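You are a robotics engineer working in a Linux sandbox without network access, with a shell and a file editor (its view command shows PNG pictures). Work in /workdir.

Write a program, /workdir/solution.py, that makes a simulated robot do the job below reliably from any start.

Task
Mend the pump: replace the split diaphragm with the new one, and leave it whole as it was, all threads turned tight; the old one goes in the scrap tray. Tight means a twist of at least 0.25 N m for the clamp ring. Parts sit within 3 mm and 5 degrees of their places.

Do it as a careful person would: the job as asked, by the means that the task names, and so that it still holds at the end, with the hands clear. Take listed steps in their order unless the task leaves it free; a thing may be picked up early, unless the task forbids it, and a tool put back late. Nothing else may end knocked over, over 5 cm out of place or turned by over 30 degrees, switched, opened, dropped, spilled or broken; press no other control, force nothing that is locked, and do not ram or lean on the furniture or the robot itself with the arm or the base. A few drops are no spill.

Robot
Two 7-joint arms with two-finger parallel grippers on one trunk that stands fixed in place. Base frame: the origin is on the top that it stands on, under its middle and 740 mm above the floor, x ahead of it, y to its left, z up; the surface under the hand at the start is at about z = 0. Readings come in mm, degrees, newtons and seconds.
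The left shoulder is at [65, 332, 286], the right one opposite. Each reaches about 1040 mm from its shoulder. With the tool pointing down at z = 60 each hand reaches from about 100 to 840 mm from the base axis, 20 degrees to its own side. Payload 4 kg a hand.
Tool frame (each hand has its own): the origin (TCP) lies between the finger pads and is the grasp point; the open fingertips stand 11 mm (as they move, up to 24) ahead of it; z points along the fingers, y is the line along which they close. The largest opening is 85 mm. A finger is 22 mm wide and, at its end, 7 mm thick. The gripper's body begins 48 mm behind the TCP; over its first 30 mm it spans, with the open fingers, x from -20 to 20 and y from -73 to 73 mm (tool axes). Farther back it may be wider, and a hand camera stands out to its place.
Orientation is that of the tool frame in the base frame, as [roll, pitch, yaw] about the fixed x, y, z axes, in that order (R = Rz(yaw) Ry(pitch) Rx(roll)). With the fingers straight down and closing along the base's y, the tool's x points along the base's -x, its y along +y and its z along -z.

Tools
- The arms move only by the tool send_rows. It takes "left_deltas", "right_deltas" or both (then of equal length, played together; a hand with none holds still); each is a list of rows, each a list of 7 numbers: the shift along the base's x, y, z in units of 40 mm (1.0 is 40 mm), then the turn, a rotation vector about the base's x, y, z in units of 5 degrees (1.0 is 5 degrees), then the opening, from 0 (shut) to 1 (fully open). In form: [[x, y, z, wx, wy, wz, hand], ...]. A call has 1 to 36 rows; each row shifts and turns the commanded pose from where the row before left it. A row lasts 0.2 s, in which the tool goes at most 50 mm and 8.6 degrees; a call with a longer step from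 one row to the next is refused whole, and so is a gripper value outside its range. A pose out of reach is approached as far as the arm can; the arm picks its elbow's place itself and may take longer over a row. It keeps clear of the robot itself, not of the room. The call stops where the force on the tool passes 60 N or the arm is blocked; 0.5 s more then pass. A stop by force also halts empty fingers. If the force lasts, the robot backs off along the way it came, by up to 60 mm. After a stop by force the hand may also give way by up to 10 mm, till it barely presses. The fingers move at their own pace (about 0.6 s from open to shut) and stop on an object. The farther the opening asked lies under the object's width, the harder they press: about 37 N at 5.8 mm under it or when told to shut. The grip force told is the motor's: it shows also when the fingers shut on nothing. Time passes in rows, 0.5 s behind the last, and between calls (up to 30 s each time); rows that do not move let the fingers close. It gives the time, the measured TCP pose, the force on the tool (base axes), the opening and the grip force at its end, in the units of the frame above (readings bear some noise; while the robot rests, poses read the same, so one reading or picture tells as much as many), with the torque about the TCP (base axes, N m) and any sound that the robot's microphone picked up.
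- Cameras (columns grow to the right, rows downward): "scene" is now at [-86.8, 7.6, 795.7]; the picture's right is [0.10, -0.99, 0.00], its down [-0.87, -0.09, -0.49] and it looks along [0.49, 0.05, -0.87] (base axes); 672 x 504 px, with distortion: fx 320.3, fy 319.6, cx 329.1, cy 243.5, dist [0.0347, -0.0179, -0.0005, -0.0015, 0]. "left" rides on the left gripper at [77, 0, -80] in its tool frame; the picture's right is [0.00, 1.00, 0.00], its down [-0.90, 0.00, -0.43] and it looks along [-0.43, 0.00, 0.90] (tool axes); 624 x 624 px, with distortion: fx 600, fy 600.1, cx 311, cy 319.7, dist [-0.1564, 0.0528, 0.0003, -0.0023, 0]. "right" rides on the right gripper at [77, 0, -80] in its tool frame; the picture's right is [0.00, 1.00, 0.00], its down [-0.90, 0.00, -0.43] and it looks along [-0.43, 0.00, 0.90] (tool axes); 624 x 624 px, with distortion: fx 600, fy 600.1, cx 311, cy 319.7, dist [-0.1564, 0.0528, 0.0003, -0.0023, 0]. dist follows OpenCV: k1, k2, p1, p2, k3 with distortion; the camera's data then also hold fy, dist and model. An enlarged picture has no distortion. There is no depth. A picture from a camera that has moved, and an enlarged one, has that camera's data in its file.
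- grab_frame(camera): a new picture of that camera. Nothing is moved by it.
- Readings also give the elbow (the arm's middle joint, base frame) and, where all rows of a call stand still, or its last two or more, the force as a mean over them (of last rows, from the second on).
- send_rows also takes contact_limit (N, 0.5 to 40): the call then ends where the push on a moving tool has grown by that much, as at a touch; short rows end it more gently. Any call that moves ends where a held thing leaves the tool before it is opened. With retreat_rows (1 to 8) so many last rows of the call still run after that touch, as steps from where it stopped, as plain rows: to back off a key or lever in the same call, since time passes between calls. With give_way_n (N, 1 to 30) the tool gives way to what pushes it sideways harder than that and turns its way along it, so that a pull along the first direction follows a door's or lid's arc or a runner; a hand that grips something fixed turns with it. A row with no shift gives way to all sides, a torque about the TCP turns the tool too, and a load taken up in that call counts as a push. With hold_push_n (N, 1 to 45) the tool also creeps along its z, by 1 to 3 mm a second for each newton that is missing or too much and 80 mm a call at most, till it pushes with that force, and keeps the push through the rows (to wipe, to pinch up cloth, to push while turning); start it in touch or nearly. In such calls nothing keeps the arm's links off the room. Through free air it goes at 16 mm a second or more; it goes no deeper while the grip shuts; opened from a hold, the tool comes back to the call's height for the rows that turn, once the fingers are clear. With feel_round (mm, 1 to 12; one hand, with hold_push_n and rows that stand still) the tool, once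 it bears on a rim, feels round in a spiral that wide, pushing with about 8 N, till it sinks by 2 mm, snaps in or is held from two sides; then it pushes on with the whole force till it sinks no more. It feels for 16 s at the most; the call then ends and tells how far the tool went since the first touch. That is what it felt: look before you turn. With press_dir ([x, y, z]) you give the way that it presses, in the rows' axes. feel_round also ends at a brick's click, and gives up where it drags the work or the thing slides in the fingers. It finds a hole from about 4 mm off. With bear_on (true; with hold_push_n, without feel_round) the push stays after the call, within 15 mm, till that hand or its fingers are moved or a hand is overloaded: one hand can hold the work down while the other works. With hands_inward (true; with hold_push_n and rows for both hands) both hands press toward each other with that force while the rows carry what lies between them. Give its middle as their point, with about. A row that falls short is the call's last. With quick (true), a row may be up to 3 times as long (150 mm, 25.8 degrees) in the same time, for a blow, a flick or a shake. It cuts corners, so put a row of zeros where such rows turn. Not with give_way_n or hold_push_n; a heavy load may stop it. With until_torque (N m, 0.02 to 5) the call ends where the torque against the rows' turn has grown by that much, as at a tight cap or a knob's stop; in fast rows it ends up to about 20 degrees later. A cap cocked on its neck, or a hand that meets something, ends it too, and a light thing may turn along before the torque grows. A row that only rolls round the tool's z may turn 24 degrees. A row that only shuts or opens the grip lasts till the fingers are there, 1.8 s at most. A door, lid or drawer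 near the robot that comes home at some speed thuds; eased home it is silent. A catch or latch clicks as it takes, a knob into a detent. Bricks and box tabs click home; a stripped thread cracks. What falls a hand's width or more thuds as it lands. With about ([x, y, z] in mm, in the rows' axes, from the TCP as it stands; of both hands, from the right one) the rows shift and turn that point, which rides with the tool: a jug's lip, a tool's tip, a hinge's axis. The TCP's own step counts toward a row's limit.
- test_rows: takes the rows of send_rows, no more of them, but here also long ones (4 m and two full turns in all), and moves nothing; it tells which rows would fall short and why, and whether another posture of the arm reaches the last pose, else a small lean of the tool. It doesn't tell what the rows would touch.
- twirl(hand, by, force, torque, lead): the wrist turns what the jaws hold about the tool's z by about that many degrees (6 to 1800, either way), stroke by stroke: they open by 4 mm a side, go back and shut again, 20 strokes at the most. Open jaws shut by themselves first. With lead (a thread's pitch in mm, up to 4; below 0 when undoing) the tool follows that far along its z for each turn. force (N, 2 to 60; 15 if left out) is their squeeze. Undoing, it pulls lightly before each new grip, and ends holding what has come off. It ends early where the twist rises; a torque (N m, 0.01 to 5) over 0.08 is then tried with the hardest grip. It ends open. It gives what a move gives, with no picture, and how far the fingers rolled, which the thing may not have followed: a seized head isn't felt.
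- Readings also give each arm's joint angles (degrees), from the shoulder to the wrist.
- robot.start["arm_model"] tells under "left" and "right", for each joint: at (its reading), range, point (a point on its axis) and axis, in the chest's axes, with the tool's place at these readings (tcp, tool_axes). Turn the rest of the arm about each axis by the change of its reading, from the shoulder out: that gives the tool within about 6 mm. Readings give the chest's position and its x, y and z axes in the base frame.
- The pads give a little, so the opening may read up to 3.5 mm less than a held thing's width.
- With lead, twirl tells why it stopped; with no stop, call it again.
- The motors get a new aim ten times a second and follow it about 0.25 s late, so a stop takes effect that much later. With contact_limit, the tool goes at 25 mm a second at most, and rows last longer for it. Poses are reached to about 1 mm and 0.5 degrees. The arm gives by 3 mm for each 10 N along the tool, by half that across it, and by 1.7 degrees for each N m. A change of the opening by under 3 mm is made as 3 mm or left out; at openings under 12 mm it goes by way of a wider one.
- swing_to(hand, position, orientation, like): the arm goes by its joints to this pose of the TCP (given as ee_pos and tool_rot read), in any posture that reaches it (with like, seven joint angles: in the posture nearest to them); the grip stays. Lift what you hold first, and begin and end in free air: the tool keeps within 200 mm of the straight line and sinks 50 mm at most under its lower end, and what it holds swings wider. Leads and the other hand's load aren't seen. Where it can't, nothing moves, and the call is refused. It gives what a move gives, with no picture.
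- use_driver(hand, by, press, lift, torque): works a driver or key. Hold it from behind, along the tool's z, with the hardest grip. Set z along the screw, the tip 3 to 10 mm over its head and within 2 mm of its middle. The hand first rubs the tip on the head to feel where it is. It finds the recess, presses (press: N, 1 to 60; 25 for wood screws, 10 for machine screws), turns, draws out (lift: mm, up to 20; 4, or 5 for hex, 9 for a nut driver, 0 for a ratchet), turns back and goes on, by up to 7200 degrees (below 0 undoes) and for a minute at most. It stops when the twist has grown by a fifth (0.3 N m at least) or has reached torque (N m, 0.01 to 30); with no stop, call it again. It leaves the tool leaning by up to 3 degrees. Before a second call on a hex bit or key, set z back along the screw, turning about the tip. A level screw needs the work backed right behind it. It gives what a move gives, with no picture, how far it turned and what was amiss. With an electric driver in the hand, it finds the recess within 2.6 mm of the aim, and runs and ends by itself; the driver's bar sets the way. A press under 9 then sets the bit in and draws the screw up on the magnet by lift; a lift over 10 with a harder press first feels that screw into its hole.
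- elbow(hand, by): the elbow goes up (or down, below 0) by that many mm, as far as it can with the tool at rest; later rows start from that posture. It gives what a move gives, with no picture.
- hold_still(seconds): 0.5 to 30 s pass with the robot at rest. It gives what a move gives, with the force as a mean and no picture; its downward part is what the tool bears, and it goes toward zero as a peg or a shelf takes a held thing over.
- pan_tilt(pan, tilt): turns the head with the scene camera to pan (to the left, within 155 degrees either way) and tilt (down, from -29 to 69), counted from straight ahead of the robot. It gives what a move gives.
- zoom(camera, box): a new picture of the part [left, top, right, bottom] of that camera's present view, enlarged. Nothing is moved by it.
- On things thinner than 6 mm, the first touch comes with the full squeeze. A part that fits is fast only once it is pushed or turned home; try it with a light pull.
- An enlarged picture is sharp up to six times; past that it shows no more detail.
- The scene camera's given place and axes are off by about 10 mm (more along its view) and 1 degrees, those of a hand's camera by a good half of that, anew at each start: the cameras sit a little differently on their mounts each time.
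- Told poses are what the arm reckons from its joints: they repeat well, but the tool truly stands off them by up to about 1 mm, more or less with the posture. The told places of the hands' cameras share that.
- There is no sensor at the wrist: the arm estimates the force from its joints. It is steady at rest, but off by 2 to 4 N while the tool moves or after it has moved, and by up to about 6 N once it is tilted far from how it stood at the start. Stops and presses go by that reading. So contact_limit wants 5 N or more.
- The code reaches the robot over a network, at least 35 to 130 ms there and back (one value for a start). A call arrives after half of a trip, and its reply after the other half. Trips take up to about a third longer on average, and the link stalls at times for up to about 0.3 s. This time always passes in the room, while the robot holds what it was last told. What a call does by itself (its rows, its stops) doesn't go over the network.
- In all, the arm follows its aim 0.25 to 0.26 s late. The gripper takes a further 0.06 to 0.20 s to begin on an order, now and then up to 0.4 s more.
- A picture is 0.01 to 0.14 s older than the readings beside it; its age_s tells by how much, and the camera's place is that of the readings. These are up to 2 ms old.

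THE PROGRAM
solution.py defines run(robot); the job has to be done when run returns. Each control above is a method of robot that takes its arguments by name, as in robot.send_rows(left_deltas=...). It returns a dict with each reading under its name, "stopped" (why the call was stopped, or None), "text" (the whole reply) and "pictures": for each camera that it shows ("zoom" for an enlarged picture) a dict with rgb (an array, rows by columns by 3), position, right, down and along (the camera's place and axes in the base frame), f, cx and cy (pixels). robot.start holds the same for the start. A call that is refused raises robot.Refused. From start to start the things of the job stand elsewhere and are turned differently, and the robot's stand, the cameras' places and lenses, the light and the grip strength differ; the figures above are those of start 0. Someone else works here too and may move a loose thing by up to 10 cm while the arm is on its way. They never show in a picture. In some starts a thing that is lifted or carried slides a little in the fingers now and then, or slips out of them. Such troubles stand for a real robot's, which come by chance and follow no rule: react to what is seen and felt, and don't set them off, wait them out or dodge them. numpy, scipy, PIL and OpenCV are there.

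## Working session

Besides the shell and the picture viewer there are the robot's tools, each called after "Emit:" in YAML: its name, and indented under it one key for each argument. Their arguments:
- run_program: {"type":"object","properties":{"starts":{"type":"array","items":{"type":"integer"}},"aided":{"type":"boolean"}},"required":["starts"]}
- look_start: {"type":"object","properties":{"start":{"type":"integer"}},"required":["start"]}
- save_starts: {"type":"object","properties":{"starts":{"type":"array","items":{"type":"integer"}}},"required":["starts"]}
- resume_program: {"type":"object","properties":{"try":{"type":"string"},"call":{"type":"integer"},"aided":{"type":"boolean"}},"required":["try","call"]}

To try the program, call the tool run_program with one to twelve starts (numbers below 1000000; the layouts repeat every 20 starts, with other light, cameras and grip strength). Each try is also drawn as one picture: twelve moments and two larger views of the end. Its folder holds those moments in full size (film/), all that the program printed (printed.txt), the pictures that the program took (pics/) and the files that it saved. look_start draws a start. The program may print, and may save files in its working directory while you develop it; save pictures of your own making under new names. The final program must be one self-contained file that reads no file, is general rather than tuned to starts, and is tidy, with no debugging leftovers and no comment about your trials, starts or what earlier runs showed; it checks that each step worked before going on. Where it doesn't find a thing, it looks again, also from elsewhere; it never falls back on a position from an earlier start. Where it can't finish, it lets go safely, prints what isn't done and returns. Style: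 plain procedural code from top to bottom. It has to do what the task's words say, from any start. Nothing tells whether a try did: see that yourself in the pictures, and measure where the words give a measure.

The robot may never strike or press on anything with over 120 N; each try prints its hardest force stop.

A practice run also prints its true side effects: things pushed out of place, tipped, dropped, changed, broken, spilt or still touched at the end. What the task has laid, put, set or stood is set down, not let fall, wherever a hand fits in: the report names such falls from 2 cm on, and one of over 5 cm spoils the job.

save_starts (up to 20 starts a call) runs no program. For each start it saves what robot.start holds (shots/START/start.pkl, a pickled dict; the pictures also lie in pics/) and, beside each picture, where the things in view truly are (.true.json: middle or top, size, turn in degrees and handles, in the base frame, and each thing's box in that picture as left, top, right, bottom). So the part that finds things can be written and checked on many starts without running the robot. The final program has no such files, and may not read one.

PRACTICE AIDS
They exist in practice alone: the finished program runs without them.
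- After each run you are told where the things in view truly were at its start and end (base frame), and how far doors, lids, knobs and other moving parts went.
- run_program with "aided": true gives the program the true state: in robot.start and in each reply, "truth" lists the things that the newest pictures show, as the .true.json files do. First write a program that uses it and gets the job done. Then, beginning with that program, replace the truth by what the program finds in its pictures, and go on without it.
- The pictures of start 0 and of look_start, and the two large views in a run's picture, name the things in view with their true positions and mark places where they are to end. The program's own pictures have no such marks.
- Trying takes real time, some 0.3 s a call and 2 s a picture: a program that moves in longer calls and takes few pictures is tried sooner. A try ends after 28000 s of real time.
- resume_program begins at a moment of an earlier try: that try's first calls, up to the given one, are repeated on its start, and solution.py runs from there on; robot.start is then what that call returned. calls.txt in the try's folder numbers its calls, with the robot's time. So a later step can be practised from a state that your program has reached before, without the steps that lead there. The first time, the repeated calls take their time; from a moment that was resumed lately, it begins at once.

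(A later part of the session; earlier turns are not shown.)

```bash
cd /workdir; ls; ls src runs; cat build.sh; cat src/a_head.py src/b_see.py
```

```text
__pycache__
build.sh
cal0.py
col0.py
dims.py
exp.py
exp_head.py
fk.py
leaf0.py
lib.py
logmont.py
mont.py
pics
rep.sh
runs
shots
solution.py
src
start0
t2.py
t3.py
t4.py
t_fit.py
t_survey.py
truth.py
v
viz.py
runs:
002_start11
003_start11
004_start11
005_start11
006_start11
007_start11
008_start11
009_start11
010_start11
011_start10
011_start13
011_start4
011_start6
012_start0
012_start10
012_start13
012_start15
012_start19
012_start3
013_start0
014_start0
015_start1
015_start12
015_start15
015_start4
015_start6
015_start8

src:
a_head.py
b_see.py
c_fit.py
d_move.py
e_survey.py
f_job.py
x_cal.py
z_dev.py
#!/bin/sh
# usage: build.sh job_file [dev]
cd /workdir/src && cat a_head.py b_see.py c_fit.py d_move.py e_survey.py "$@" > ../solution.py && python3 -m py_compile ../solution.py && wc -l ../solution.py
"""Mend the pump: take it apart, swap the diaphragm, and put it together again.

One arm does the job and the other is drawn out of its way. Lengths are in mm and angles
in degrees, in the base frame. A pose of the hand is [x, y, z, heading, lean]: the heading
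is the side that its camera is on, and the lean tips the wrist toward that side. A part is
told by its foot (the middle of its underside) and its turn.
"""
import cv2
import numpy as np
from scipy import ndimage
from scipy.optimize import least_squares
from scipy.spatial.transform import Rotation

RING, HEAD, BLOCK, TRAY = 'clamp ring', 'pump head', 'valve block', 'scrap tray'
OLD, NEW = 'split diaphragm', 'new diaphragm'

# pieces: convex solids, each spanned by level circles (radius, height, x, y); bore: circles
# that one sees through; marks: dark spots on top; period: the turn after which it looks the same.
# width: between the pads; opening: to pass the fingers round it; hold: the TCP above the foot.
# seat, entry: the foot's height when it is home in the pump, and when it begins to go in.
DIAPHRAGM = dict(pieces=[[(20.3, 0), (20.3, 3)], [(6, 0), (6, 20)]], bore=[], marks=[], period=0,
                 radius=20.5, height=20, width=12, opening=19, hold=32, seat=88, entry=100)
PARTS = {
    RING: dict(pieces=[[(29, 0), (29, 17), (28.6, 18)]], bore=[(21.8, 18), (21.8, 13), (25.4, 0)], marks=[], period=0,
               radius=29, height=18, width=58, opening=74, hold=22, seat=98.6, entry=146),
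    HEAD: dict(pieces=[[(24, 0), (24, 4.7)], [(21.1, 0), (21.1, 23.5), (20, 25.2)]]
               + [[(4.8, 20, x), (4.8, 43, x), (4.3, 46, x)] for x in (-10.5, 10.5)],
               bore=[], marks=[(10.5, 0, 46), (-10.5, 0, 46)], period=180,
               radius=24, height=46, width=42, opening=62, hold=29, seat=100, entry=115),
    BLOCK: dict(pieces=[[(20.5, 0), (20.5, 8)], [(17.5, 0), (17.5, 21), (16.5, 23)]], bore=[],
                marks=[(10.5 * np.cos(a), 10.5 * np.sin(a), 23) for a in np.radians(range(0, 360, 72))], period=72,
                radius=20.5, height=23, width=35, opening=55, hold=33.5, seat=92, entry=108),
    OLD: DIAPHRAGM,
    NEW: DIAPHRAGM,
    TRAY: dict(pieces=[[(radius, height, x, y) for radius, height in ((7, 0), (10, 23), (9, 26))
                        for x in (-55, 55) for y in (-40, 40)]],
               bore=[], marks=[], period=180, radius=78, height=26),
}
TRAY_FLOOR = 4
BORE_RADIUS, BORE_RIM = 21.5, 100
BOLTS = np.array([(x, y, 10) for x in (-54, 54) for y in (-39, 39)], float)
THREAD_PITCH = 2
RING_TIGHT_FOOT = 92
TIGHT_TORQUE = 0.25
LEAFLET_HALF_WIDTH, LEAFLET_DEPTH, LEAFLET_TOP, LEAFLET_LEAN = 210, 193, 265, np.radians(30)

SHOULDERS = {'left': np.array([65, 332, 286]), 'right': np.array([65, -332, 286])}
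UPPER_ARM, FOREARM, WRIST_LENGTH = 420.8, 314.3, 309.5
REACH = (255, 705)
MOST_TWIST = 145
STROKE = 120
TRIES = 8

arm = {}    # the working hand: its side, aim, opening, last reading and camera mount
world = {}  # what has been found: pump, leaflet, wall, bare bench
parts = {}  # each part's foot and turn where it was last seen


class GiveUp(Exception):
    """The job can't go on; the text tells why."""


# ---------------------------------------------------------------- geometry

def unit(angle):
    return np.array([np.cos(np.radians(angle)), np.sin(np.radians(angle))])


def angle_of(vector):
    return np.degrees(np.arctan2(vector[1], vector[0]))


def wrap(angle, period=360):
    return (angle + period / 2) % period - period / 2


def about_z(angle):
    return Rotation.from_euler('z', angle, degrees=True)


def circle(radius, height, x=0, y=0):
    return np.column_stack([unit(np.arange(0, 360, 7.5)).T * radius + [x, y], np.full(48, height)])


def distance(a, b):
    return np.linalg.norm(np.asarray(a)[..., :2] - np.asarray(b)[..., :2], axis=-1)


# ---------------------------------------------------------------- pictures

def make_view(picture):
    """A picture's camera model and its colour masks, judged against the bench's wood."""
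    left, _, right = np.linalg.svd(np.array([picture['right'], picture['down'], picture['along']]).T)
    lens = np.array([[picture['f'], 0, picture['cx']], [0, picture['fy'], picture['cy']], [0, 0, 1]])
    log = np.log(cv2.GaussianBlur(picture['rgb'].astype(np.float32), (0, 0), 0.8) + 4)
    u, v, light = log[..., 0] - log[..., 1], log[..., 1] - log[..., 2], log[..., 1]
    woody = (u > 0.03) & (u < 0.5) & (v > 0.27) & (v < 0.85) & (light > 3.5)
    if woody.any():
        u, v, light = (channel - np.median(channel[woody]) for channel in (u, v, light))
    neutral = (v < -0.17) & (v > -0.6) & (abs(u + 0.16) < 0.2)
    masks = {
        'wood': (abs(u) < 0.14) & (v > -0.15) & (v < 0.25) & (light > -0.9),
        'green': (u < -0.45) & (v > -0.25),
        TRAY: (abs(u) < 0.3) & (v > 0.55),
        RING: (u > 0.5) & (v < 0.15),
        HEAD: (u < -0.35) & (v < -0.6),
        NEW: (u > 0.28) & (v > 0.22),
        BLOCK: neutral & (light > -0.35),
        OLD: neutral & (light < 0.1) & (light > -1.2),
    }
    return dict(centre=np.array(picture['position'], float), axes=left @ right, lens=lens,
                dist=np.array(picture['dist'], float), light=light, masks=masks)


def mounted(view, mount):
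    """The view with its camera shifted and turned, in its own axes, by the mount's error."""
    return dict(view, centre=view['centre'] + view['axes'] @ mount[:3],
                axes=view['axes'] @ Rotation.from_rotvec(mount[3:], degrees=True).as_matrix())


def project(view, points):
    """Pixels of points; those behind the camera or far aside land outside the picture."""
    seen = (points - view['centre']) @ view['axes']
    x, y = np.moveaxis(np.clip(seen[..., :2] / np.maximum(seen[..., 2:], 1e-6), -1.4, 1.4), -1, 0)
    k1, k2, p1, p2, k3 = view['dist']
    r = x * x + y * y
    bent = np.stack([x * k + 2 * p1 * x * y + p2 * (r + 2 * x * x), y * k + p1 * (r + 2 * y * y) + 2 * p2 * x * y], -1)
    return bent * view['lens'][[0, 1], [0, 1]] + view['lens'][:2, 2]


def undistort(view, pixels):
    return cv2.undistortPoints(np.array(pixels, float).reshape(-1, 1, 2), view['lens'], view['dist']).reshape(-1, 2)


def on_level(view, pixels, height):
    """Where the rays through these pixels meet the level at that height."""
    flat = undistort(view, pixels)
    rays = np.column_stack([flat, np.ones(len(flat))]) @ view['axes'].T
    return view['centre'] + rays * (height - view['centre'][2]) / np.minimum(rays[:, 2:], -0.05)


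def sample(view, mask, points):
    """The mask's value at each point; false outside the picture."""
    column, row = np.moveaxis(np.rint(project(view, points)).astype(int), -1, 0)
    rows, columns = mask.shape
    inside = (column >= 0) & (column < columns) & (row >= 0) & (row < rows)
    return mask[np.clip(row, 0, rows - 1), np.clip(column, 0, columns - 1)] & inside


def blobs(mask, least):
    """The pixels (column, row) of each patch of the mask with at least so many, largest first."""
    count, labels, stats, _ = cv2.connectedComponentsWithStats(mask.astype(np.uint8))
    order = sorted((k for k in range(1, count) if stats[k, 4] >= least), key=lambda k: -stats[k, 4])
    return [np.argwhere(labels == k)[:, ::-1] for k in order[:40]]


def footprint(view, pixels, height):
    """Middle, sides (longer first) and the long side's direction of a patch laid on a level."""
    hull = cv2.convexHull(pixels.astype(np.int32)).reshape(-1, 2)
    middle, sides, angle = cv2.minAreaRect(on_level(view, hull, height)[:, :2].astype(np.float32))
    return np.array(middle), np.sort(sides)[::-1], angle + (90 if sides[1] > sides[0] else 0)


# ---------------------------------------------------------------- finding the pump and what stands round it

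def pump_candidates(views):
    """Places, best first, with a blue head over a red ring over a green plate on bare wood."""
    found = []
    for view in views:
        for pixels in blobs(view['masks'][HEAD], 20):
            place, sides, _ = footprint(view, pixels, 125)
            if not 25 < sides[0] < 95 or np.linalg.norm(place) > 1100:
                continue
            near_side = unit(angle_of(view['centre'][:2] - place) + np.arange(-80, 81, 10)).T
            score = 1
            for colour, radius, height in ((RING, 28, 104), ('green', 42, 8), ('wood', 105, 0)):
                points = np.column_stack([place + near_side * radius, np.full(len(near_side), height)])
                score *= sample(view, view['masks'][colour], points).mean()
            if score > 0.03:
                found.append((score, place))
    return [place for _, place in sorted(found, key=lambda entry: -entry[0])]


def leaflet_points(leaflet, across, up):
    """Points on the face of leaflets [x, y, yaw], told by the middle of their front edge."""
    along = np.moveaxis(unit(leaflet[..., 2:]), 0, -1)
    back = along[..., ::-1] * [-1, 1]
    flat = leaflet[..., None, :2] + along * across[:, None] + back * (up * np.sin(LEAFLET_LEAN))[:, None]
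    height = np.broadcast_to(np.maximum(up, 0) * np.cos(LEAFLET_LEAN), flat.shape[:-1])
    return np.concatenate([flat, height[..., None]], -1)


def leaflet_score(views, leaflets):
    """How well leaflets fit: a green panel with a printed head, paper elsewhere, wood before it."""
    patterns = (('green', [(t, h) for t in (62, 80, 168, 186) for h in (20, 50, 80, 110)]),
                (HEAD, [(t, h) for t in (116, 132) for h in (57, 73)]),
                (BLOCK, [(t, h) for t in (-200, -95, 40) for h in (8, 50, 100, 140, 200, 250)]
                 + [(t, 125) for t in (70, 100, 190)]),
                ('wood', [(t, -20) for t in range(-200, 201, 40)]))
    score = 1
    for colour, pattern in patterns:
        points = leaflet_points(leaflets, *np.array(pattern, float).T)
        hits = np.array([sample(view, view['masks'][colour], points).mean(-1) for view in views])
        score = score * (0.05 + hits)
    return score.sum(0), score.max(0)


def find_leaflet(views):
    """The standing leaflet as [x, y, yaw], or None. Its prints look like the parts."""
    guesses = []
    yaws = np.arange(0, 360, 6)
    for view in views:
        for pixels in blobs(view['masks'][HEAD], 8)[:10]:
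            print_place = on_level(view, pixels.mean(0), 65 * np.cos(LEAFLET_LEAN))[0, :2]
            edge = print_place - 124 * unit(yaws).T - 65 * np.sin(LEAFLET_LEAN) * unit(yaws + 90).T
            guesses.append(np.column_stack([edge, yaws]))
    if not guesses:
        return None
    guesses = np.vstack(guesses)
    steps = np.stack(np.meshgrid(*[np.arange(-3, 4)] * 3), -1).reshape(-1, 3)
    for step in ([6, 6, 2], [2, 2, 0.7]):
        guesses = guesses[leaflet_score(views, guesses)[0].argmax()] + steps * step
    total, best = leaflet_score(views, guesses)
    return guesses[total.argmax()] if best[total.argmax()] > 0.15 else None


def without_leaflet(view, colour):
    """The mask of that colour with the leaflet's face blanked out."""
    mask = view['masks'][colour].astype(np.uint8)
    if world.get('leaflet') is not None:
        across, up = np.meshgrid(np.arange(-215, 216, 10.0), np.arange(0, 311, 10.0))
        points = leaflet_points(world['leaflet'], across.ravel(), up.ravel())
        pixels = project(view, points)[(points - view['centre']) @ view['axes'][:, 2] > 20]
        pixels = pixels[(abs(pixels - view['lens'][:2, 2]) < 450).all(1)]
        if len(pixels) > 2:
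            cv2.fillConvexPoly(mask, cv2.convexHull(pixels.astype(np.int32)), 0)
    return mask > 0


def part_candidates(view, name):
    """Foot and spin, on the bench, of each patch that has about the part's colour and size."""
    size = 2 * PARTS[name]['radius']
    found = []
    for pixels in blobs(without_leaflet(view, name), 25):
        place, sides, angle = footprint(view, pixels, PARTS[name]['height'] / 2)
        if not (0.55 * size < sides[0] < 2.2 * size and sides[1] > 0.25 * size):
            continue
        around = circle(sides[0] * 0.6 + 8, 0, *place)
        ground = sum(sample(view, view['masks'][colour], around).mean() for colour in ('wood', TRAY, 'green'))
        if ground > 0.3 and distance(place, world['pump']) < 700:
            found.append((np.r_[place, 0], angle))
    return found
```

```bash
cd /workdir; cat src/c_fit.py src/d_move.py
```

```text
# ---------------------------------------------------------------- measuring a part

def solids(name):
    """The part's convex pieces, each as the points of its circles."""
    return [np.vstack([circle(*rim) for rim in piece]) for piece in PARTS[name]['pieces']]


def middle_of(name, foot, turn):
    return foot + turn.apply([0, 0, PARTS[name]['height'] / 2])


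def tilt_of(turn):
    return np.degrees(np.arccos(np.clip(turn.as_matrix()[2, 2], -1, 1)))


def spin_of(turn):
    return angle_of(turn.apply([1, 0, 0]))


def flatten(view, points):
    seen = (points - view['centre']) @ view['axes']
    return seen[:, :2] / seen[:, 2:]


def dark_spots(view, near, scale):
    """Pixels at the middles of the round dark spots, 4 to 8 mm across, within a region."""
    size = int(10 * scale) | 1
    depth = cv2.morphologyEx(view['light'], cv2.MORPH_BLACKHAT, cv2.getStructuringElement(cv2.MORPH_ELLIPSE, (size, size)))
    found = []
    for pixels in blobs((depth > 0.7) & near, 6 * scale ** 2):
        narrow, wide = 4 * np.sqrt(np.linalg.eigvalsh(np.cov(pixels.T))) / scale
        if narrow > 2.8 and wide < 9 and len(pixels) > 0.72 * narrow * wide * scale ** 2:
            found.append(pixels.mean(0))
    return np.reshape(found, (-1, 2))


def evidence(view, name, middle):
    """The outline and the marks of the part that shows about there, as undistorted image points."""
    shape = PARTS[name]
    away = np.linalg.norm(middle - view['centre'])
    scale = view['lens'][0, 0] / away
    pixel = project(view, middle)
    patch = np.zeros(view['light'].shape, bool)
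    for pixels in blobs(ndimage.binary_opening(view['masks'][name] & ~view['fingers'], iterations=2), 25 * scale ** 2):
        offsets = np.linalg.norm(pixels - pixel, axis=1) / scale
        if np.median(offsets) < 1.7 * shape['radius']:
            patch[pixels[:, 1], pixels[:, 0]] = True
    if not shape['bore']:
        patch = ndimage.binary_fill_holes(patch)
    shown = ~ndimage.binary_dilation(view['fingers'], iterations=3, border_value=1)
    edges = np.vstack([np.argwhere((patch[:, 1:] != patch[:, :-1]) & shown[:, 1:])[:, ::-1] + [0.5, 0],
                       np.argwhere((patch[1:] != patch[:-1]) & shown[1:])[:, ::-1] + [0, 0.5]])
    if len(edges) < 60:
        return None
    marks = np.zeros((0, 2))
    if shape['marks']:
        rows, columns = np.indices(patch.shape)
        near = np.hypot(columns - pixel[0], rows - pixel[1]) < 1.6 * shape['radius'] * scale
        marks = dark_spots(view, near & ~view['fingers'], scale)
    return dict(view=view, away=away, outline=undistort(view, edges[np.linspace(0, len(edges) - 1, 160).astype(int)]),
                marks=undistort(view, marks) if len(marks) else marks, mark_pixels=marks)


def outline_gaps(seen, name, foot, turn):
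    """How far each point of the outline lies outside the part's silhouette, were it there."""
    ways = circle(1, 0)[:, :2].T
    extents = seen['outline'] @ ways
    matrix = seen.get('squash', np.eye(3)) @ turn.as_matrix()

    def outside(points):
        return (extents - (flatten(seen['view'], points @ matrix.T + foot) @ ways).max(0)).max(1)

    gaps = np.min([outside(points) for points in solids(name)], 0)
    if PARTS[name]['bore']:
        gaps = np.maximum(gaps, -np.max([outside(circle(*rim)) for rim in PARTS[name]['bore']], 0))
    return gaps * seen['away']


def mark_gaps(seen, name, foot, turn):
    """The offset of each spot that was seen from the nearest of the part's marks."""
    if not len(seen['marks']):
        return np.zeros((0, 2))
    offsets = seen['marks'][:, None] - flatten(seen['view'], turn.apply(PARTS[name]['marks']) + foot)
    nearest = np.linalg.norm(offsets, axis=2).argmin(1)
    return offsets[np.arange(len(offsets)), nearest] * seen['away']


def softened(gaps, scale):
    """Gaps whose squares grow only slowly beyond the scale, so that stray points count little."""
    return np.sign(gaps) * np.sqrt(np.log1p((gaps / scale) ** 2)) * scale


def fit_part(name, sights, foot, turn, firmness):
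    """The part's foot and turn near the guess, with the shares of its outline and marks that fit.

    firmness holds the height and the tilt to the guess.
    """
    hold = np.array([0.01, 0.01, firmness, firmness / 3, firmness / 3, 0.01])

    def placed(change):
        return foot + change[:3], Rotation.from_rotvec(change[3:], degrees=True) * turn

    def misfit(change, scale):
        pose = placed(change)
        return np.concatenate([change * hold] + [softened(outline_gaps(seen, name, *pose), scale) for seen in sights]
                              + [4 * softened(mark_gaps(seen, name, *pose).ravel(), scale) for seen in sights])

    change = np.zeros(6)
    for scale in (4, 1, 0.3):
        change = least_squares(misfit, change, args=(scale,), ftol=1e-4, max_nfev=25).x
    pose = placed(change)
    outline = np.mean([abs(outline_gaps(seen, name, *pose)) < 0.6 + PARTS[name]['radius'] / 60 for seen in sights])
    marks = np.mean([(np.linalg.norm(mark_gaps(seen, name, *pose), axis=1) < 1.2).sum() for seen in sights])
    return dict(foot=pose[0], turn=pose[1], outline=outline, marks=marks / max(1, len(PARTS[name]['marks'])))


def goodness(found):
    return found['outline'] + found['marks'] / 2


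def fit_upright(name, view, foot, spin):
    """The fit of the part standing at that height, with the spin nearest to the given one, or None."""
    period = PARTS[name]['period']
    seen = evidence(view, name, foot + [0, 0, PARTS[name]['height'] / 2])
    if not seen:
        return None
    shares = (0, -1 / 3, 1 / 3) if period else (0,)
    best = max((fit_part(name, [seen], foot, about_z(spin + share * period), 30) for share in shares), key=goodness)
    best['turn'] = about_z(spin + (wrap(spin_of(best['turn']) - spin, period) if period else 0))
    return best


# ---------------------------------------------------------------- the arm's reach and the room

def tool_turn(pose):
    pose = np.asarray(pose)
    return Rotation.from_euler('ZYX', np.stack([pose[..., 3], pose[..., 4], np.full(pose.shape[:-1], 180)], -1), degrees=True)


def drawn_back(pose, by):
    """The pose moved back along the fingers."""
    return np.r_[pose[:3] - tool_turn(pose).apply([0, 0, by]), pose[3:]]


def raised(pose, by):
    return pose + [0, 0, by, 0, 0]


def bearing(place):
    """The direction of a place from the shoulder; the hand's twist is its heading less this."""
    return angle_of((np.asarray(place)[..., :2] - SHOULDERS[arm['side']][:2]).T)


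def wrist_of(poses):
    """The wrist, counted from the shoulder."""
    return poses[..., :3] - tool_turn(poses).apply([0, 0, WRIST_LENGTH]) - SHOULDERS[arm['side']]


def reachable(pose):
    wrist = wrist_of(pose)
    return (REACH[0] <= np.linalg.norm(wrist) <= REACH[1] and np.linalg.norm(wrist[:2]) > 205
            and abs(pose[3] - bearing(pose)) <= MOST_TWIST)


def posts(skip):
    """What stands on the bench, as upright cylinders [x, y, radius, top]."""
    found = [[0, 0, 75, 900]] + [[*shoulder[:2], 65, 200] for shoulder in SHOULDERS.values()]
    found += [[*world['pump'], radius, top] for radius, top in ((82, 12), (45, 50), (28, 100))]
    for name, part in parts.items():
        if name not in skip and name != arm.get('held') and not part.get('lost'):
            points = part['turn'].apply(np.vstack(solids(name))) + part['foot']
            middle = middle_of(name, part['foot'], part['turn'])
            found.append([*middle[:2], distance(points, middle).max(), points[:, 2].max()])
    return np.array(found)


def room_at(points, skip=()):
    """How far points are at least from everything but the bench's top."""
    things = posts(skip)
    room = np.maximum(distance(points[..., None, :], things) - things[:, 2], points[..., 2:] - things[:, 3]).min(-1)
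    if world.get('leaflet') is not None:
        offset = points[..., :2] - world['leaflet'][:2]
        across, back, up = offset @ unit(world['leaflet'][2]), offset @ unit(world['leaflet'][2] + 90), points[..., 2]
        before_face = up * np.sin(LEAFLET_LEAN) - back * np.cos(LEAFLET_LEAN)
        outside = np.max([abs(across) - LEAFLET_HALF_WIDTH, before_face, back - LEAFLET_DEPTH, up - LEAFLET_TOP], 0)
        normals, limits = world['wall']
        room = np.min([room, outside - 15, (limits - points[..., :2] @ normals).min(-1) - 20], 0)
    return room


def hand_room(poses, opening, skip=()):
    """The least room round the hand and its load, taken as balls, at each pose."""
    side = opening / 2
    balls = [(0, 0, -65, 30), (77, 0, -85, 24), (0, 0, -130, 55), (55, 0, -150, 45), (0, 0, -220, 55)]
    for sign in (-1, 1):
        balls += [(0, sign * (side + 3), 12, 13), (0, sign * (side + 12), -20, 18), (0, sign * (side / 2 + 28), -58, 26)]
    if arm.get('held'):
        balls.append((0, 0, PARTS[arm['held']]['hold'] - 12, PARTS[arm['held']]['radius'] + 4))
    balls = np.array(balls, float)
    poses = np.atleast_2d(poses)
    points = poses[:, None, :3] + np.einsum('pij,bj->pbi', tool_turn(poses).as_matrix(), balls[:, :3])
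    return (room_at(points, skip) - balls[:, 3]).min(1)


# ---------------------------------------------------------------- moving

def reading(name):
    return np.array(arm['reply'][arm['side'] + '_' + name], float)


def measured_turn():
    return Rotation.from_euler('xyz', reading('tool_rot'), degrees=True)


def measured_pose(heading_near):
    along, closing = measured_turn().as_matrix().T[[2, 1]]
    heading = heading_near + wrap(angle_of(closing) + 90 - heading_near)
    return np.r_[reading('ee_pos'), heading, np.degrees(np.arctan2(-along[:2] @ unit(heading), -along[2]))]


def reset_aim(heading_near):
    arm.update(aim=measured_pose(heading_near), turn=measured_turn())


def take_arm(side, reply):
    """Make this the arm that the moves go to."""
    arm.update(side=side, reply=reply, held=None, mount=np.zeros(6))
    twist = reading('joint angles')[6] * (1 if side == 'right' else -1)
    arm['opening'] = min(85, float(reading('finger_gap')))
    reset_aim(bearing(reading('ee_pos')) + twist)


def follow(robot, corners, step=40, turn_step=8, **options):
    """Go through the poses in straight lines. Returns why the arm stopped early, or None."""
    path = [arm['aim']]
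    if (arm['turn'].inv() * tool_turn(arm['aim'])).magnitude() > np.radians(0.4):
        path.append(arm['aim'])
    for corner in corners:
        change = corner - path[-1]
        count = max(1, np.linalg.norm(change[:3]) / step, np.linalg.norm(change[3:]) / turn_step)
        path += list(np.linspace(path[-1], corner, int(np.ceil(count)) + 1)[1:])
    for first in range(0, len(path) - 1, 36):
        stretch = np.round(path[first:first + 37], 1)  # the robot rounds each row's pose like this
        turns = [arm['turn']] + list(tool_turn(stretch[1:]))
        rows = [[*(stretch[k + 1, :3] - stretch[k, :3]) / 40, *(turns[k + 1] * turns[k].inv()).as_rotvec(degrees=True) / 5,
                 arm['opening'] / 85] for k in range(len(stretch) - 1)]
        arm['reply'] = robot.send_rows(**{arm['side'] + '_deltas': np.array(rows).tolist()}, **options)
        stopped = arm['reply']['stopped']
        if not stopped and np.linalg.norm(reading('ee_pos') - stretch[-1, :3]) > 15:
            stopped = 'fell short'
        if stopped:
            passed = np.linspace(stretch[:-1], stretch[1:], 40).reshape(-1, 5)
            arm['aim'] = min(passed, key=lambda pose: np.linalg.norm(pose[:3] - reading('ee_pos'))
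                             + abs(wrap(pose[3] - angle_of(measured_turn().apply([0, 1, 0])) - 90)))
        else:
            arm['aim'] = stretch[-1]
        arm['turn'] = tool_turn(arm['aim'])
        if stopped:
            if np.linalg.norm(reading('ee_pos') - arm['aim'][:3]) > 4:
                reset_aim(arm['aim'][3])
            return stopped
    return None


def untwist_arm(robot):
    """Bring the elbow into the upright plane through shoulder and hand, far from the joints' ends."""
    pose = np.r_[arm['aim'][:2], max(arm['aim'][2], 330), arm['aim'][3], 0]
    twist = np.clip(pose[3] - bearing(pose), -135, 135)
    pose[3] = bearing(pose) + twist
    wrist = wrist_of(pose)
    span = np.linalg.norm(wrist)
    if abs(reading('joint angles')[2]) < 30 or span > REACH[1]:
        return
    follow(robot, [np.r_[pose[:3], arm['aim'][3], 0]])
    elbow = np.degrees(np.arccos((span ** 2 - UPPER_ARM ** 2 - FOREARM ** 2) / (2 * UPPER_ARM * FOREARM)))
    shoulder = np.degrees(np.arccos(wrist[2] / span) - np.arcsin(FOREARM / span * np.sin(np.radians(elbow))))
    sign = 1 if arm['side'] == 'right' else -1
    like = [sign * bearing(pose), shoulder, 0, elbow, 0, 180 - shoulder - elbow, sign * twist]
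    try:
        arm['reply'] = robot.swing_to(hand=arm['side'], position=pose[:3].tolist(), like=np.array(like).tolist(),
                                      orientation=tool_turn(pose).as_euler('xyz', degrees=True).tolist())
    except robot.Refused:
        return
    reset_aim(pose[3])


def set_opening(robot, opening):
    arm['opening'] = float(np.clip(opening, 0, 85))
    follow(robot, [arm['aim']] * 2)


def level_route(start, goal, height):
    """Poses from over the start to over the goal that bend round the shoulder where they must."""
    route = np.linspace(start, goal, int(distance(start, goal) / 35 + abs(goal[3] - start[3]) / 7.5) + 2)
    route[:, 2] = height
    twists = np.linspace(start[3] - bearing(start), goal[3] - bearing(goal), len(route))
    wrists = wrist_of(route)
    out = np.linalg.norm(wrists[:, :2], axis=1)
    farthest = np.sqrt(np.maximum((REACH[1] + 10) ** 2 - wrists[:, 2] ** 2, 300 ** 2))
    allowed = np.clip(out, min(REACH[0], out[0], out[-1]), farthest)
    route[:, :2] += wrists[:, :2] * (allowed / out - 1)[:, None]
    route[:, 3] = bearing(route) + twists
    return route


def travel(robot, goal, least_height=0):
    """Go to the pose through free air, as low as is clear. False if a load was lost on the way."""
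    start = arm['aim']
    heights = max(start[2], goal[2], least_height) + np.arange(0, 300, 15)
    routes = [level_route(start, goal, height) for height in heights]
    route = next((route for route in routes if hand_room(route, arm['opening']).min() > 10), None)
    if route is None:
        raise GiveUp('there is no free way for the hand')
    stopped = follow(robot, [route[0], *route, route[-1], goal], step=30 if arm['held'] else 40)
    askew = np.degrees((measured_turn().inv() * tool_turn(goal)).magnitude())
    if not stopped and (np.linalg.norm(reading('ee_pos') - goal[:3]) > 1.5 or askew > 0.8):
        reset_aim(goal[3])
        stopped = follow(robot, [goal])
    if arm['held'] and not still_held():
        return False
    if stopped:
        raise GiveUp('the arm was stopped on its way: ' + stopped)
    return True


def still_held():
    """Whether the fingers still stand at the load's width; if not, note where it was lost."""
    name = arm['held']
    if name and reading('finger_gap') < arm['gap'] - 4:
        foot, turn = load_pose()
        parts[name] = dict(foot=foot * [1, 1, 0], turn=about_z(spin_of(turn)), lost=True)
        arm['held'] = None
    return arm['held'] is not None


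def load_pose():
    """Foot and turn of what the hand holds."""
    return reading('ee_pos') + measured_turn().apply(arm['load_foot']), measured_turn() * arm['load_turn']


def note_load(foot, turn):
    arm.update(load_foot=measured_turn().inv().apply(foot - reading('ee_pos')), load_turn=measured_turn().inv() * turn)


def look(robot):
    """A view from the working hand's camera, with the pixels that its fingers cover."""
    view = mounted(make_view(robot.grab_frame(camera=arm['side'])['pictures'][arm['side']]), arm['mount'])
    gap = reading('finger_gap')
    tip = np.interp(gap, [20, 42, 58, 85], [24.5, 22.6, 19.8, 12])
    fingers = np.zeros(view['light'].shape, np.uint8)
    for sign in (-1, 1):
        corners = [(x, sign * (gap / 2 + y), z) for x in (-12, 12) for y, z in ((-0.5, tip), (9, tip), (-0.5, -25), (32, -25))]
        pixels = project(view, reading('ee_pos') + measured_turn().apply(corners))
        cv2.fillConvexPoly(fingers, cv2.convexHull(pixels.astype(np.int32)), 1)
    return dict(view, fingers=fingers > 0)


def look_around(robot, camera='scene'):
    return make_view(robot.grab_frame(camera=camera)['pictures'][camera])
```

```bash
cd /workdir; cat src/e_survey.py src/z_dev.py rep.sh
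```

```text
# ---------------------------------------------------------------- getting ready

def map_bench(views):
    """Note the leaflet, the wall behind it, and where the bench is bare."""
    grid = np.stack(np.meshgrid(np.arange(-400, 1100, 10.0), np.arange(-1100, 1100, 10.0), [0.0], indexing='ij'), -1)[:, :, 0]
    bare = ndimage.binary_opening(np.any([sample(view, view['masks']['wood'], grid) for view in views], 0))
    bare = ndimage.binary_closing(bare)
    labels, _ = ndimage.label(bare)
    bare = labels == np.bincount(labels[bare]).argmax()
    world.update(bench=grid[bare], margins=10 * ndimage.distance_transform_edt(bare)[bare], leaflet=find_leaflet(views))
    if world['leaflet'] is not None:
        normals = unit(world['leaflet'][2] + 90 + np.arange(-25, 26, 5))
        reach = (world['bench'][:, :2] @ normals).max(0)
        world['wall'] = (normals, np.maximum(reach, world['leaflet'][:2] @ normals + LEAFLET_DEPTH))


def note_loose_things(views):
    """Note roughly where the tray and the new diaphragm are, from the first view that shows each."""
    for name in (TRAY, NEW):
        for foot, spin in [found for view in views for found in part_candidates(view, name)][:1]:
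            parts[name] = dict(foot=foot, turn=about_z(spin))


def work_places():
    return np.array([world['pump']] * 3 + [part['foot'][:2] for part in parts.values()])


def choose_side():
    """The arm that has the work nearest to the middle of its reach."""
    def strain(side):
        spans = distance(work_places(), SHOULDERS[side])
        return np.sum(np.maximum(abs(spans - 440) - 130, 0) ** 2) + abs(spans[0] - 440)
    return min(SHOULDERS, key=strain)


def park(robot):
    """Draw the arm in, to where it is far from the work and from the wall."""
    outward = 1 if arm['side'] == 'left' else -1
    twist = np.clip(arm['aim'][3] - bearing(arm['aim']), -135, 135)
    poses = np.array([[*(SHOULDERS[arm['side']][:2] + 270 * unit(outward * way)), 390, outward * way + twist, 0]
                      for way in range(-45, 46, 5)])
    apart = distance(poses[:, None], work_places()).min(1)
    room = np.array([hand_room(level_route(arm['aim'], pose, 390)[1:], 85).min() for pose in poses])
    scores = np.minimum(apart, 420) + 5 * np.minimum(room, 60) - 0.05 * distance(poses, arm['aim'])
    travel(robot, poses[scores.argmax()])


def pump_features(view, place):
    """Pixels of the plate's bolts and of the head's two barb holes, for a pump about there."""
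    green = view['masks']['green']
    bolts = np.reshape([pixels.mean(0) for pixels in blobs(ndimage.binary_fill_holes(green) & ~green, 25)
                        if len(pixels) < 900], (-1, 2))
    if len(bolts):
        bolts = bolts[abs(distance(on_level(view, bolts, BOLTS[0, 2]), place) - np.hypot(*BOLTS[0, :2])) < 20]
    head = evidence(view, HEAD, np.r_[place, 130])
    holes = head['mark_pixels'] if head else []
    if len(holes) != 2 or abs(distance(*on_level(view, holes, 146)) - 21) > 4:
        return None
    return dict(view=view, bolts=bolts, holes=holes)


def solve_mount(sights):
    """The camera's mount error and the pump's place and yaw that explain all sights together."""
    first = on_level(sights[-1]['view'], sights[-1]['holes'], 146)
    head_top = PARTS[HEAD]['seat'] + PARTS[HEAD]['height']

    def misfit(values, scale, rings):
        terms = [values[:6] * [0.03, 0.03, 0.03, 0.3, 0.3, 0.3]]
        place = np.r_[values[6:8], 0]
        bolts = about_z(values[8]).apply(BOLTS) + place
        for sight, ring in zip(sights, rings):
            view = mounted(sight['view'], values[:6])
            middle = on_level(view, sight['holes'], head_top).mean(0)
            terms.append(softened((middle - place)[:2], scale) * (0.3 if ring else 1))
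            for bolt in on_level(view, sight['bolts'], BOLTS[0, 2]) if len(sight['bolts']) else []:
                terms.append(softened((bolt - bolts[distance(bolts, bolt).argmin()])[:2], scale))
            if ring:
                gaps = outline_gaps(dict(ring, view=view), RING, place + [0, 0, RING_TIGHT_FOOT], about_z(0))
                terms.append(0.3 * softened(gaps, scale / 2))
        return np.concatenate(terms)

    values = np.r_[np.zeros(6), first.mean(0)[:2], angle_of(first[1] - first[0])]
    for scale in (10, 2):
        values = least_squares(misfit, values, args=(scale, [None] * len(sights)), ftol=1e-5).x
    rings = []
    for sight in sights:
        view = mounted(sight['view'], values[:6])
        foot = np.r_[values[6:8], RING_TIGHT_FOOT]
        ring = evidence(view, RING, foot + [0, 0, 9])
        if ring:
            ring['outline'] = ring['outline'][outline_gaps(ring, RING, foot, about_z(0)) > -1.5]
        rings.append(ring)
    solution = least_squares(misfit, values, args=(0.5, rings), ftol=1e-6)
    return solution.x, np.median(abs(misfit(solution.x, 5, [None] * len(sights))[6:]))


def measure_pump(robot):
    """Look at the pump from all sides; this also calibrates the hand's camera. Returns the views."""
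    way = -1 if arm['aim'][3] > bearing(arm['aim']) else 1
    sights, views = [], []
    for twist, ahead, aside, height in ((-135, -20, 0, 260), (-70, 0, 35, 215), (0, -35, -30, 250), (70, 15, -25, 205),
                                        (135, -25, 30, 240), (90, 0, 0, 175), (-90, 0, 0, 175)):
        heading = bearing(world['pump']) + way * twist
        place = world['pump'] + ahead * unit(heading) + aside * unit(heading + 90)
        travel(robot, np.r_[place, height, heading, 0], least_height=0 if views else 310)
        views.append(look(robot))
        if not sights:
            near = [place for place in pump_candidates(views[-1:]) if distance(place, world['pump']) < 70]
            world['pump'] = near[0] if near else world['pump']
        sight = pump_features(views[-1], world['pump'])
        if sight:
            sights.append(sight)
        elif len(views) > 2 and not sights:
            return None
    if len(sights) < 4:
        return None
    values, error = solve_mount(sights)
    if error > 0.6:
        return None
    arm['mount'] = values[:6]
    world.update(pump=values[6:8], yaw=values[8])
    return [mounted(view, arm['mount']) for view in views]


def get_ready(robot):
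    """Find the pump and what is round it, choose the arm, and measure the pump closely."""
    views = [make_view(robot.start['pictures'][camera]) for camera in ('scene', 'left', 'right')]
    reply = robot.start
    for pan in (None, 0, -45, 45):
        if pan is not None:
            reply = robot.pan_tilt(pan=pan, tilt=60)
            views += [look_around(robot, camera) for camera in ('scene', 'left', 'right')]
        places = pump_candidates(views)
        if not places:
            continue
        world['pump'] = places[0]
        map_bench(views)
        note_loose_things(views)
        side = choose_side()
        take_arm('left' if side == 'right' else 'right', reply)
        untwist_arm(robot)
        park(robot)
        take_arm(side, arm['reply'])
        untwist_arm(robot)
        close_views = measure_pump(robot)
        if close_views:
            map_bench(views + close_views)
            note_loose_things(views + close_views)
            for name in (OLD, BLOCK, HEAD, RING):
                parts[name] = dict(foot=np.r_[world['pump'], PARTS[name]['seat']], turn=about_z(world['yaw']))
            parts[RING]['foot'][2] = RING_TIGHT_FOOT
            return
        views = []
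    raise GiveUp('the pump was not found')




# ======== DEV ========
import pickle as _pk, time as _tm, traceback as _tb
np.set_printoptions(precision=1, suppress=True, linewidth=200)
_LOG = []; _T = {}; _FITS = []
_F = open('dev.txt', 'w'); _print = print
def print(*a, **k):
    _print(*a, file=_F, flush=True)
    if not str(a[0]).startswith(('[', '   !', 'dev')): _print(*a)
class _Proxy:
    def __init__(s, r): s.r = r; s.start = r.start; s.Refused = r.Refused; s.n = 0; s.calls = 0; s.eat(r.start)
    def eat(s, rep):
        t = rep.get('truth') or []
        t = t if isinstance(t, list) else t['things']
        for o in t: _T[o['name']] = o
        _T['_now'] = [o['name'] for o in t]
        return t
    def __getattr__(s, k):
        def f(**kw):
            try: rep = getattr(s.r, k)(**kw)
            except s.Refused as e: print('   !refused', k, str(e)[:300]); raise
            s.calls += 1; _T['_call'] = s.calls
            if rep.get('pictures'):
                t = s.eat(rep)
                for c, p in rep['pictures'].items():
                    _LOG.append(dict(cam=c, pic={a: b for a, b in p.items() if a != 'rgb'}, png=cv2.imencode('.png', p['rgb'])[1], truth=t, call=s.calls,
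                        stack=[x.name for x in _tb.extract_stack()[-6:-1]], arm={a: (b if a != 'reply' else {x: y for x, y in b.items() if x not in ('pictures', 'arm_model')}) for a, b in arm.items()},
                        parts={a: {x: y for x, y in b.items() if x != 'view'} for a, b in parts.items()}, world={a: b for a, b in world.items() if a not in ('bench', 'margins')}))
            ex = [l[:150] for l in rep['text'].split('\n') if l.startswith(('heard', 'out of', 'row ')) or 'reach' in l]
            if ex: print('   !', s.calls, k, ex)
            if rep.get('stopped') and (not (kw.get('contact_limit') or kw.get('until_torque')) or 'left the' in rep['stopped'] or 'slip' in rep['stopped']): print('   !stop', s.calls, rep['stopped'][:200])
            return rep
        return f
def _cmp(name, foot, turn):
    o = _T.get(name)
    if name not in _T['_now']: return ''
    per = PARTS[name]['period']
    return f" | err {middle_of(name, foot, turn) - o['centre']} spin {wrap(spin_of(turn) - o['yaw'], per) if per else 0:.1f} T tilt {o['tilt']} z {o['foot_top_z'][0]} yaw {o['yaw']}"
def _wrap(fn, say):
    g = globals()
    if fn not in g: return
    old = g[fn]
    def new(*a, **k):
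        r = old(*a, **k)
        try:
            t = say(r, *a, **k)
            if t: print(f"[{_T.get('_call')}|{len(_LOG)-1}] {fn}", t)
        except Exception as e: print('dev', fn, repr(e))
        return r
    g[fn] = new
_wrap('solve_mount', lambda r, s: f"n={len(s)} bolts={[len(x['bolts']) for x in s]} {np.array2string(r[0], precision=2)} err {r[1]:.2f}" + (f" truth {_T[HEAD]['centre']} {_T[HEAD]['yaw']}" if HEAD in _T else ''))
_wrap('park', lambda r, rb: f"{arm['side']} {arm['aim']} j {reading('joint angles')}")
_wrap('untwist_arm', lambda r, rb: f"{arm['side']} {arm['aim']} j {reading('joint angles')}")
_wrap('locate', lambda r, rb, n, *a, **k: f"{n} {parts[n]['foot']} tilt {tilt_of(parts[n]['turn']):.0f} fit {parts[n].get('outline', -1):.2f} m{parts[n].get('marks', -1):.1f}" + _cmp(n, parts[n]['foot'], parts[n]['turn']))
_wrap('grasp', lambda r, rb, n, *a, **k: f"{n} {r} aim {arm['aim']} gap {reading('finger_gap')} {reading('grasp_force')}")
_wrap('check_load', lambda r, rb, *a, **k: f"{arm['held']} {r} {arm['load_foot']} tilt {tilt_of(load_pose()[1]):.1f} fits {[(round(float(f['outline']), 2), round(float(f['marks']), 1), round(float(tilt_of(f['turn'])), 1)) for f in _FITS[-2:]]} {_FITS[-1]['foot'] - _FITS[-2]['foot']}" + (_cmp(arm['held'], *load_pose()) if arm['held'] else ''))
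_wrap('lower', lambda r, rb, *a, **k: f"{arm['held']} {r} foot {load_pose()[0] - np.r_[world['pump'], 0]} F {reading('ft_force')} at {reading('ee_pos')[:2] - arm['aim'][:2]}")
_wrap('turn_ring', lambda r, rb, *a, **k: f"{a[0]:.0f} {(r or '')[:17]} aim {arm['aim'][2:4]} M {reading('moment')[2]} F {reading('ft_force')} j7 {reading('joint angles')[6]}")
_wrap('look_closely', lambda r, rb, n: None if r else f'{n} FAILED')
_wrap('fit_part', lambda r, *a, **k: _FITS.append(r))
_run = run
def run(robot):
    p = _Proxy(robot); t0 = _tm.time()
    try: _run(p)
    except Exception: print(_tb.format_exc()[-900:])
    finally:
        _pk.dump(_LOG, open('log.pkl', 'wb')); print('calls', p.calls, 'pics', len(_LOG), 'clock', arm.get('reply', {}).get('clock'), 'real', round(_tm.time() - t0))
#!/bin/sh
# short report of what was unusual in runs
for d in "$@"; do echo "== $d"; grep -E '^   !|False|FAILED|Stopped|Trace|Error|dev |^calls|mended' $d/dev.txt | cut -c1-230; done
```

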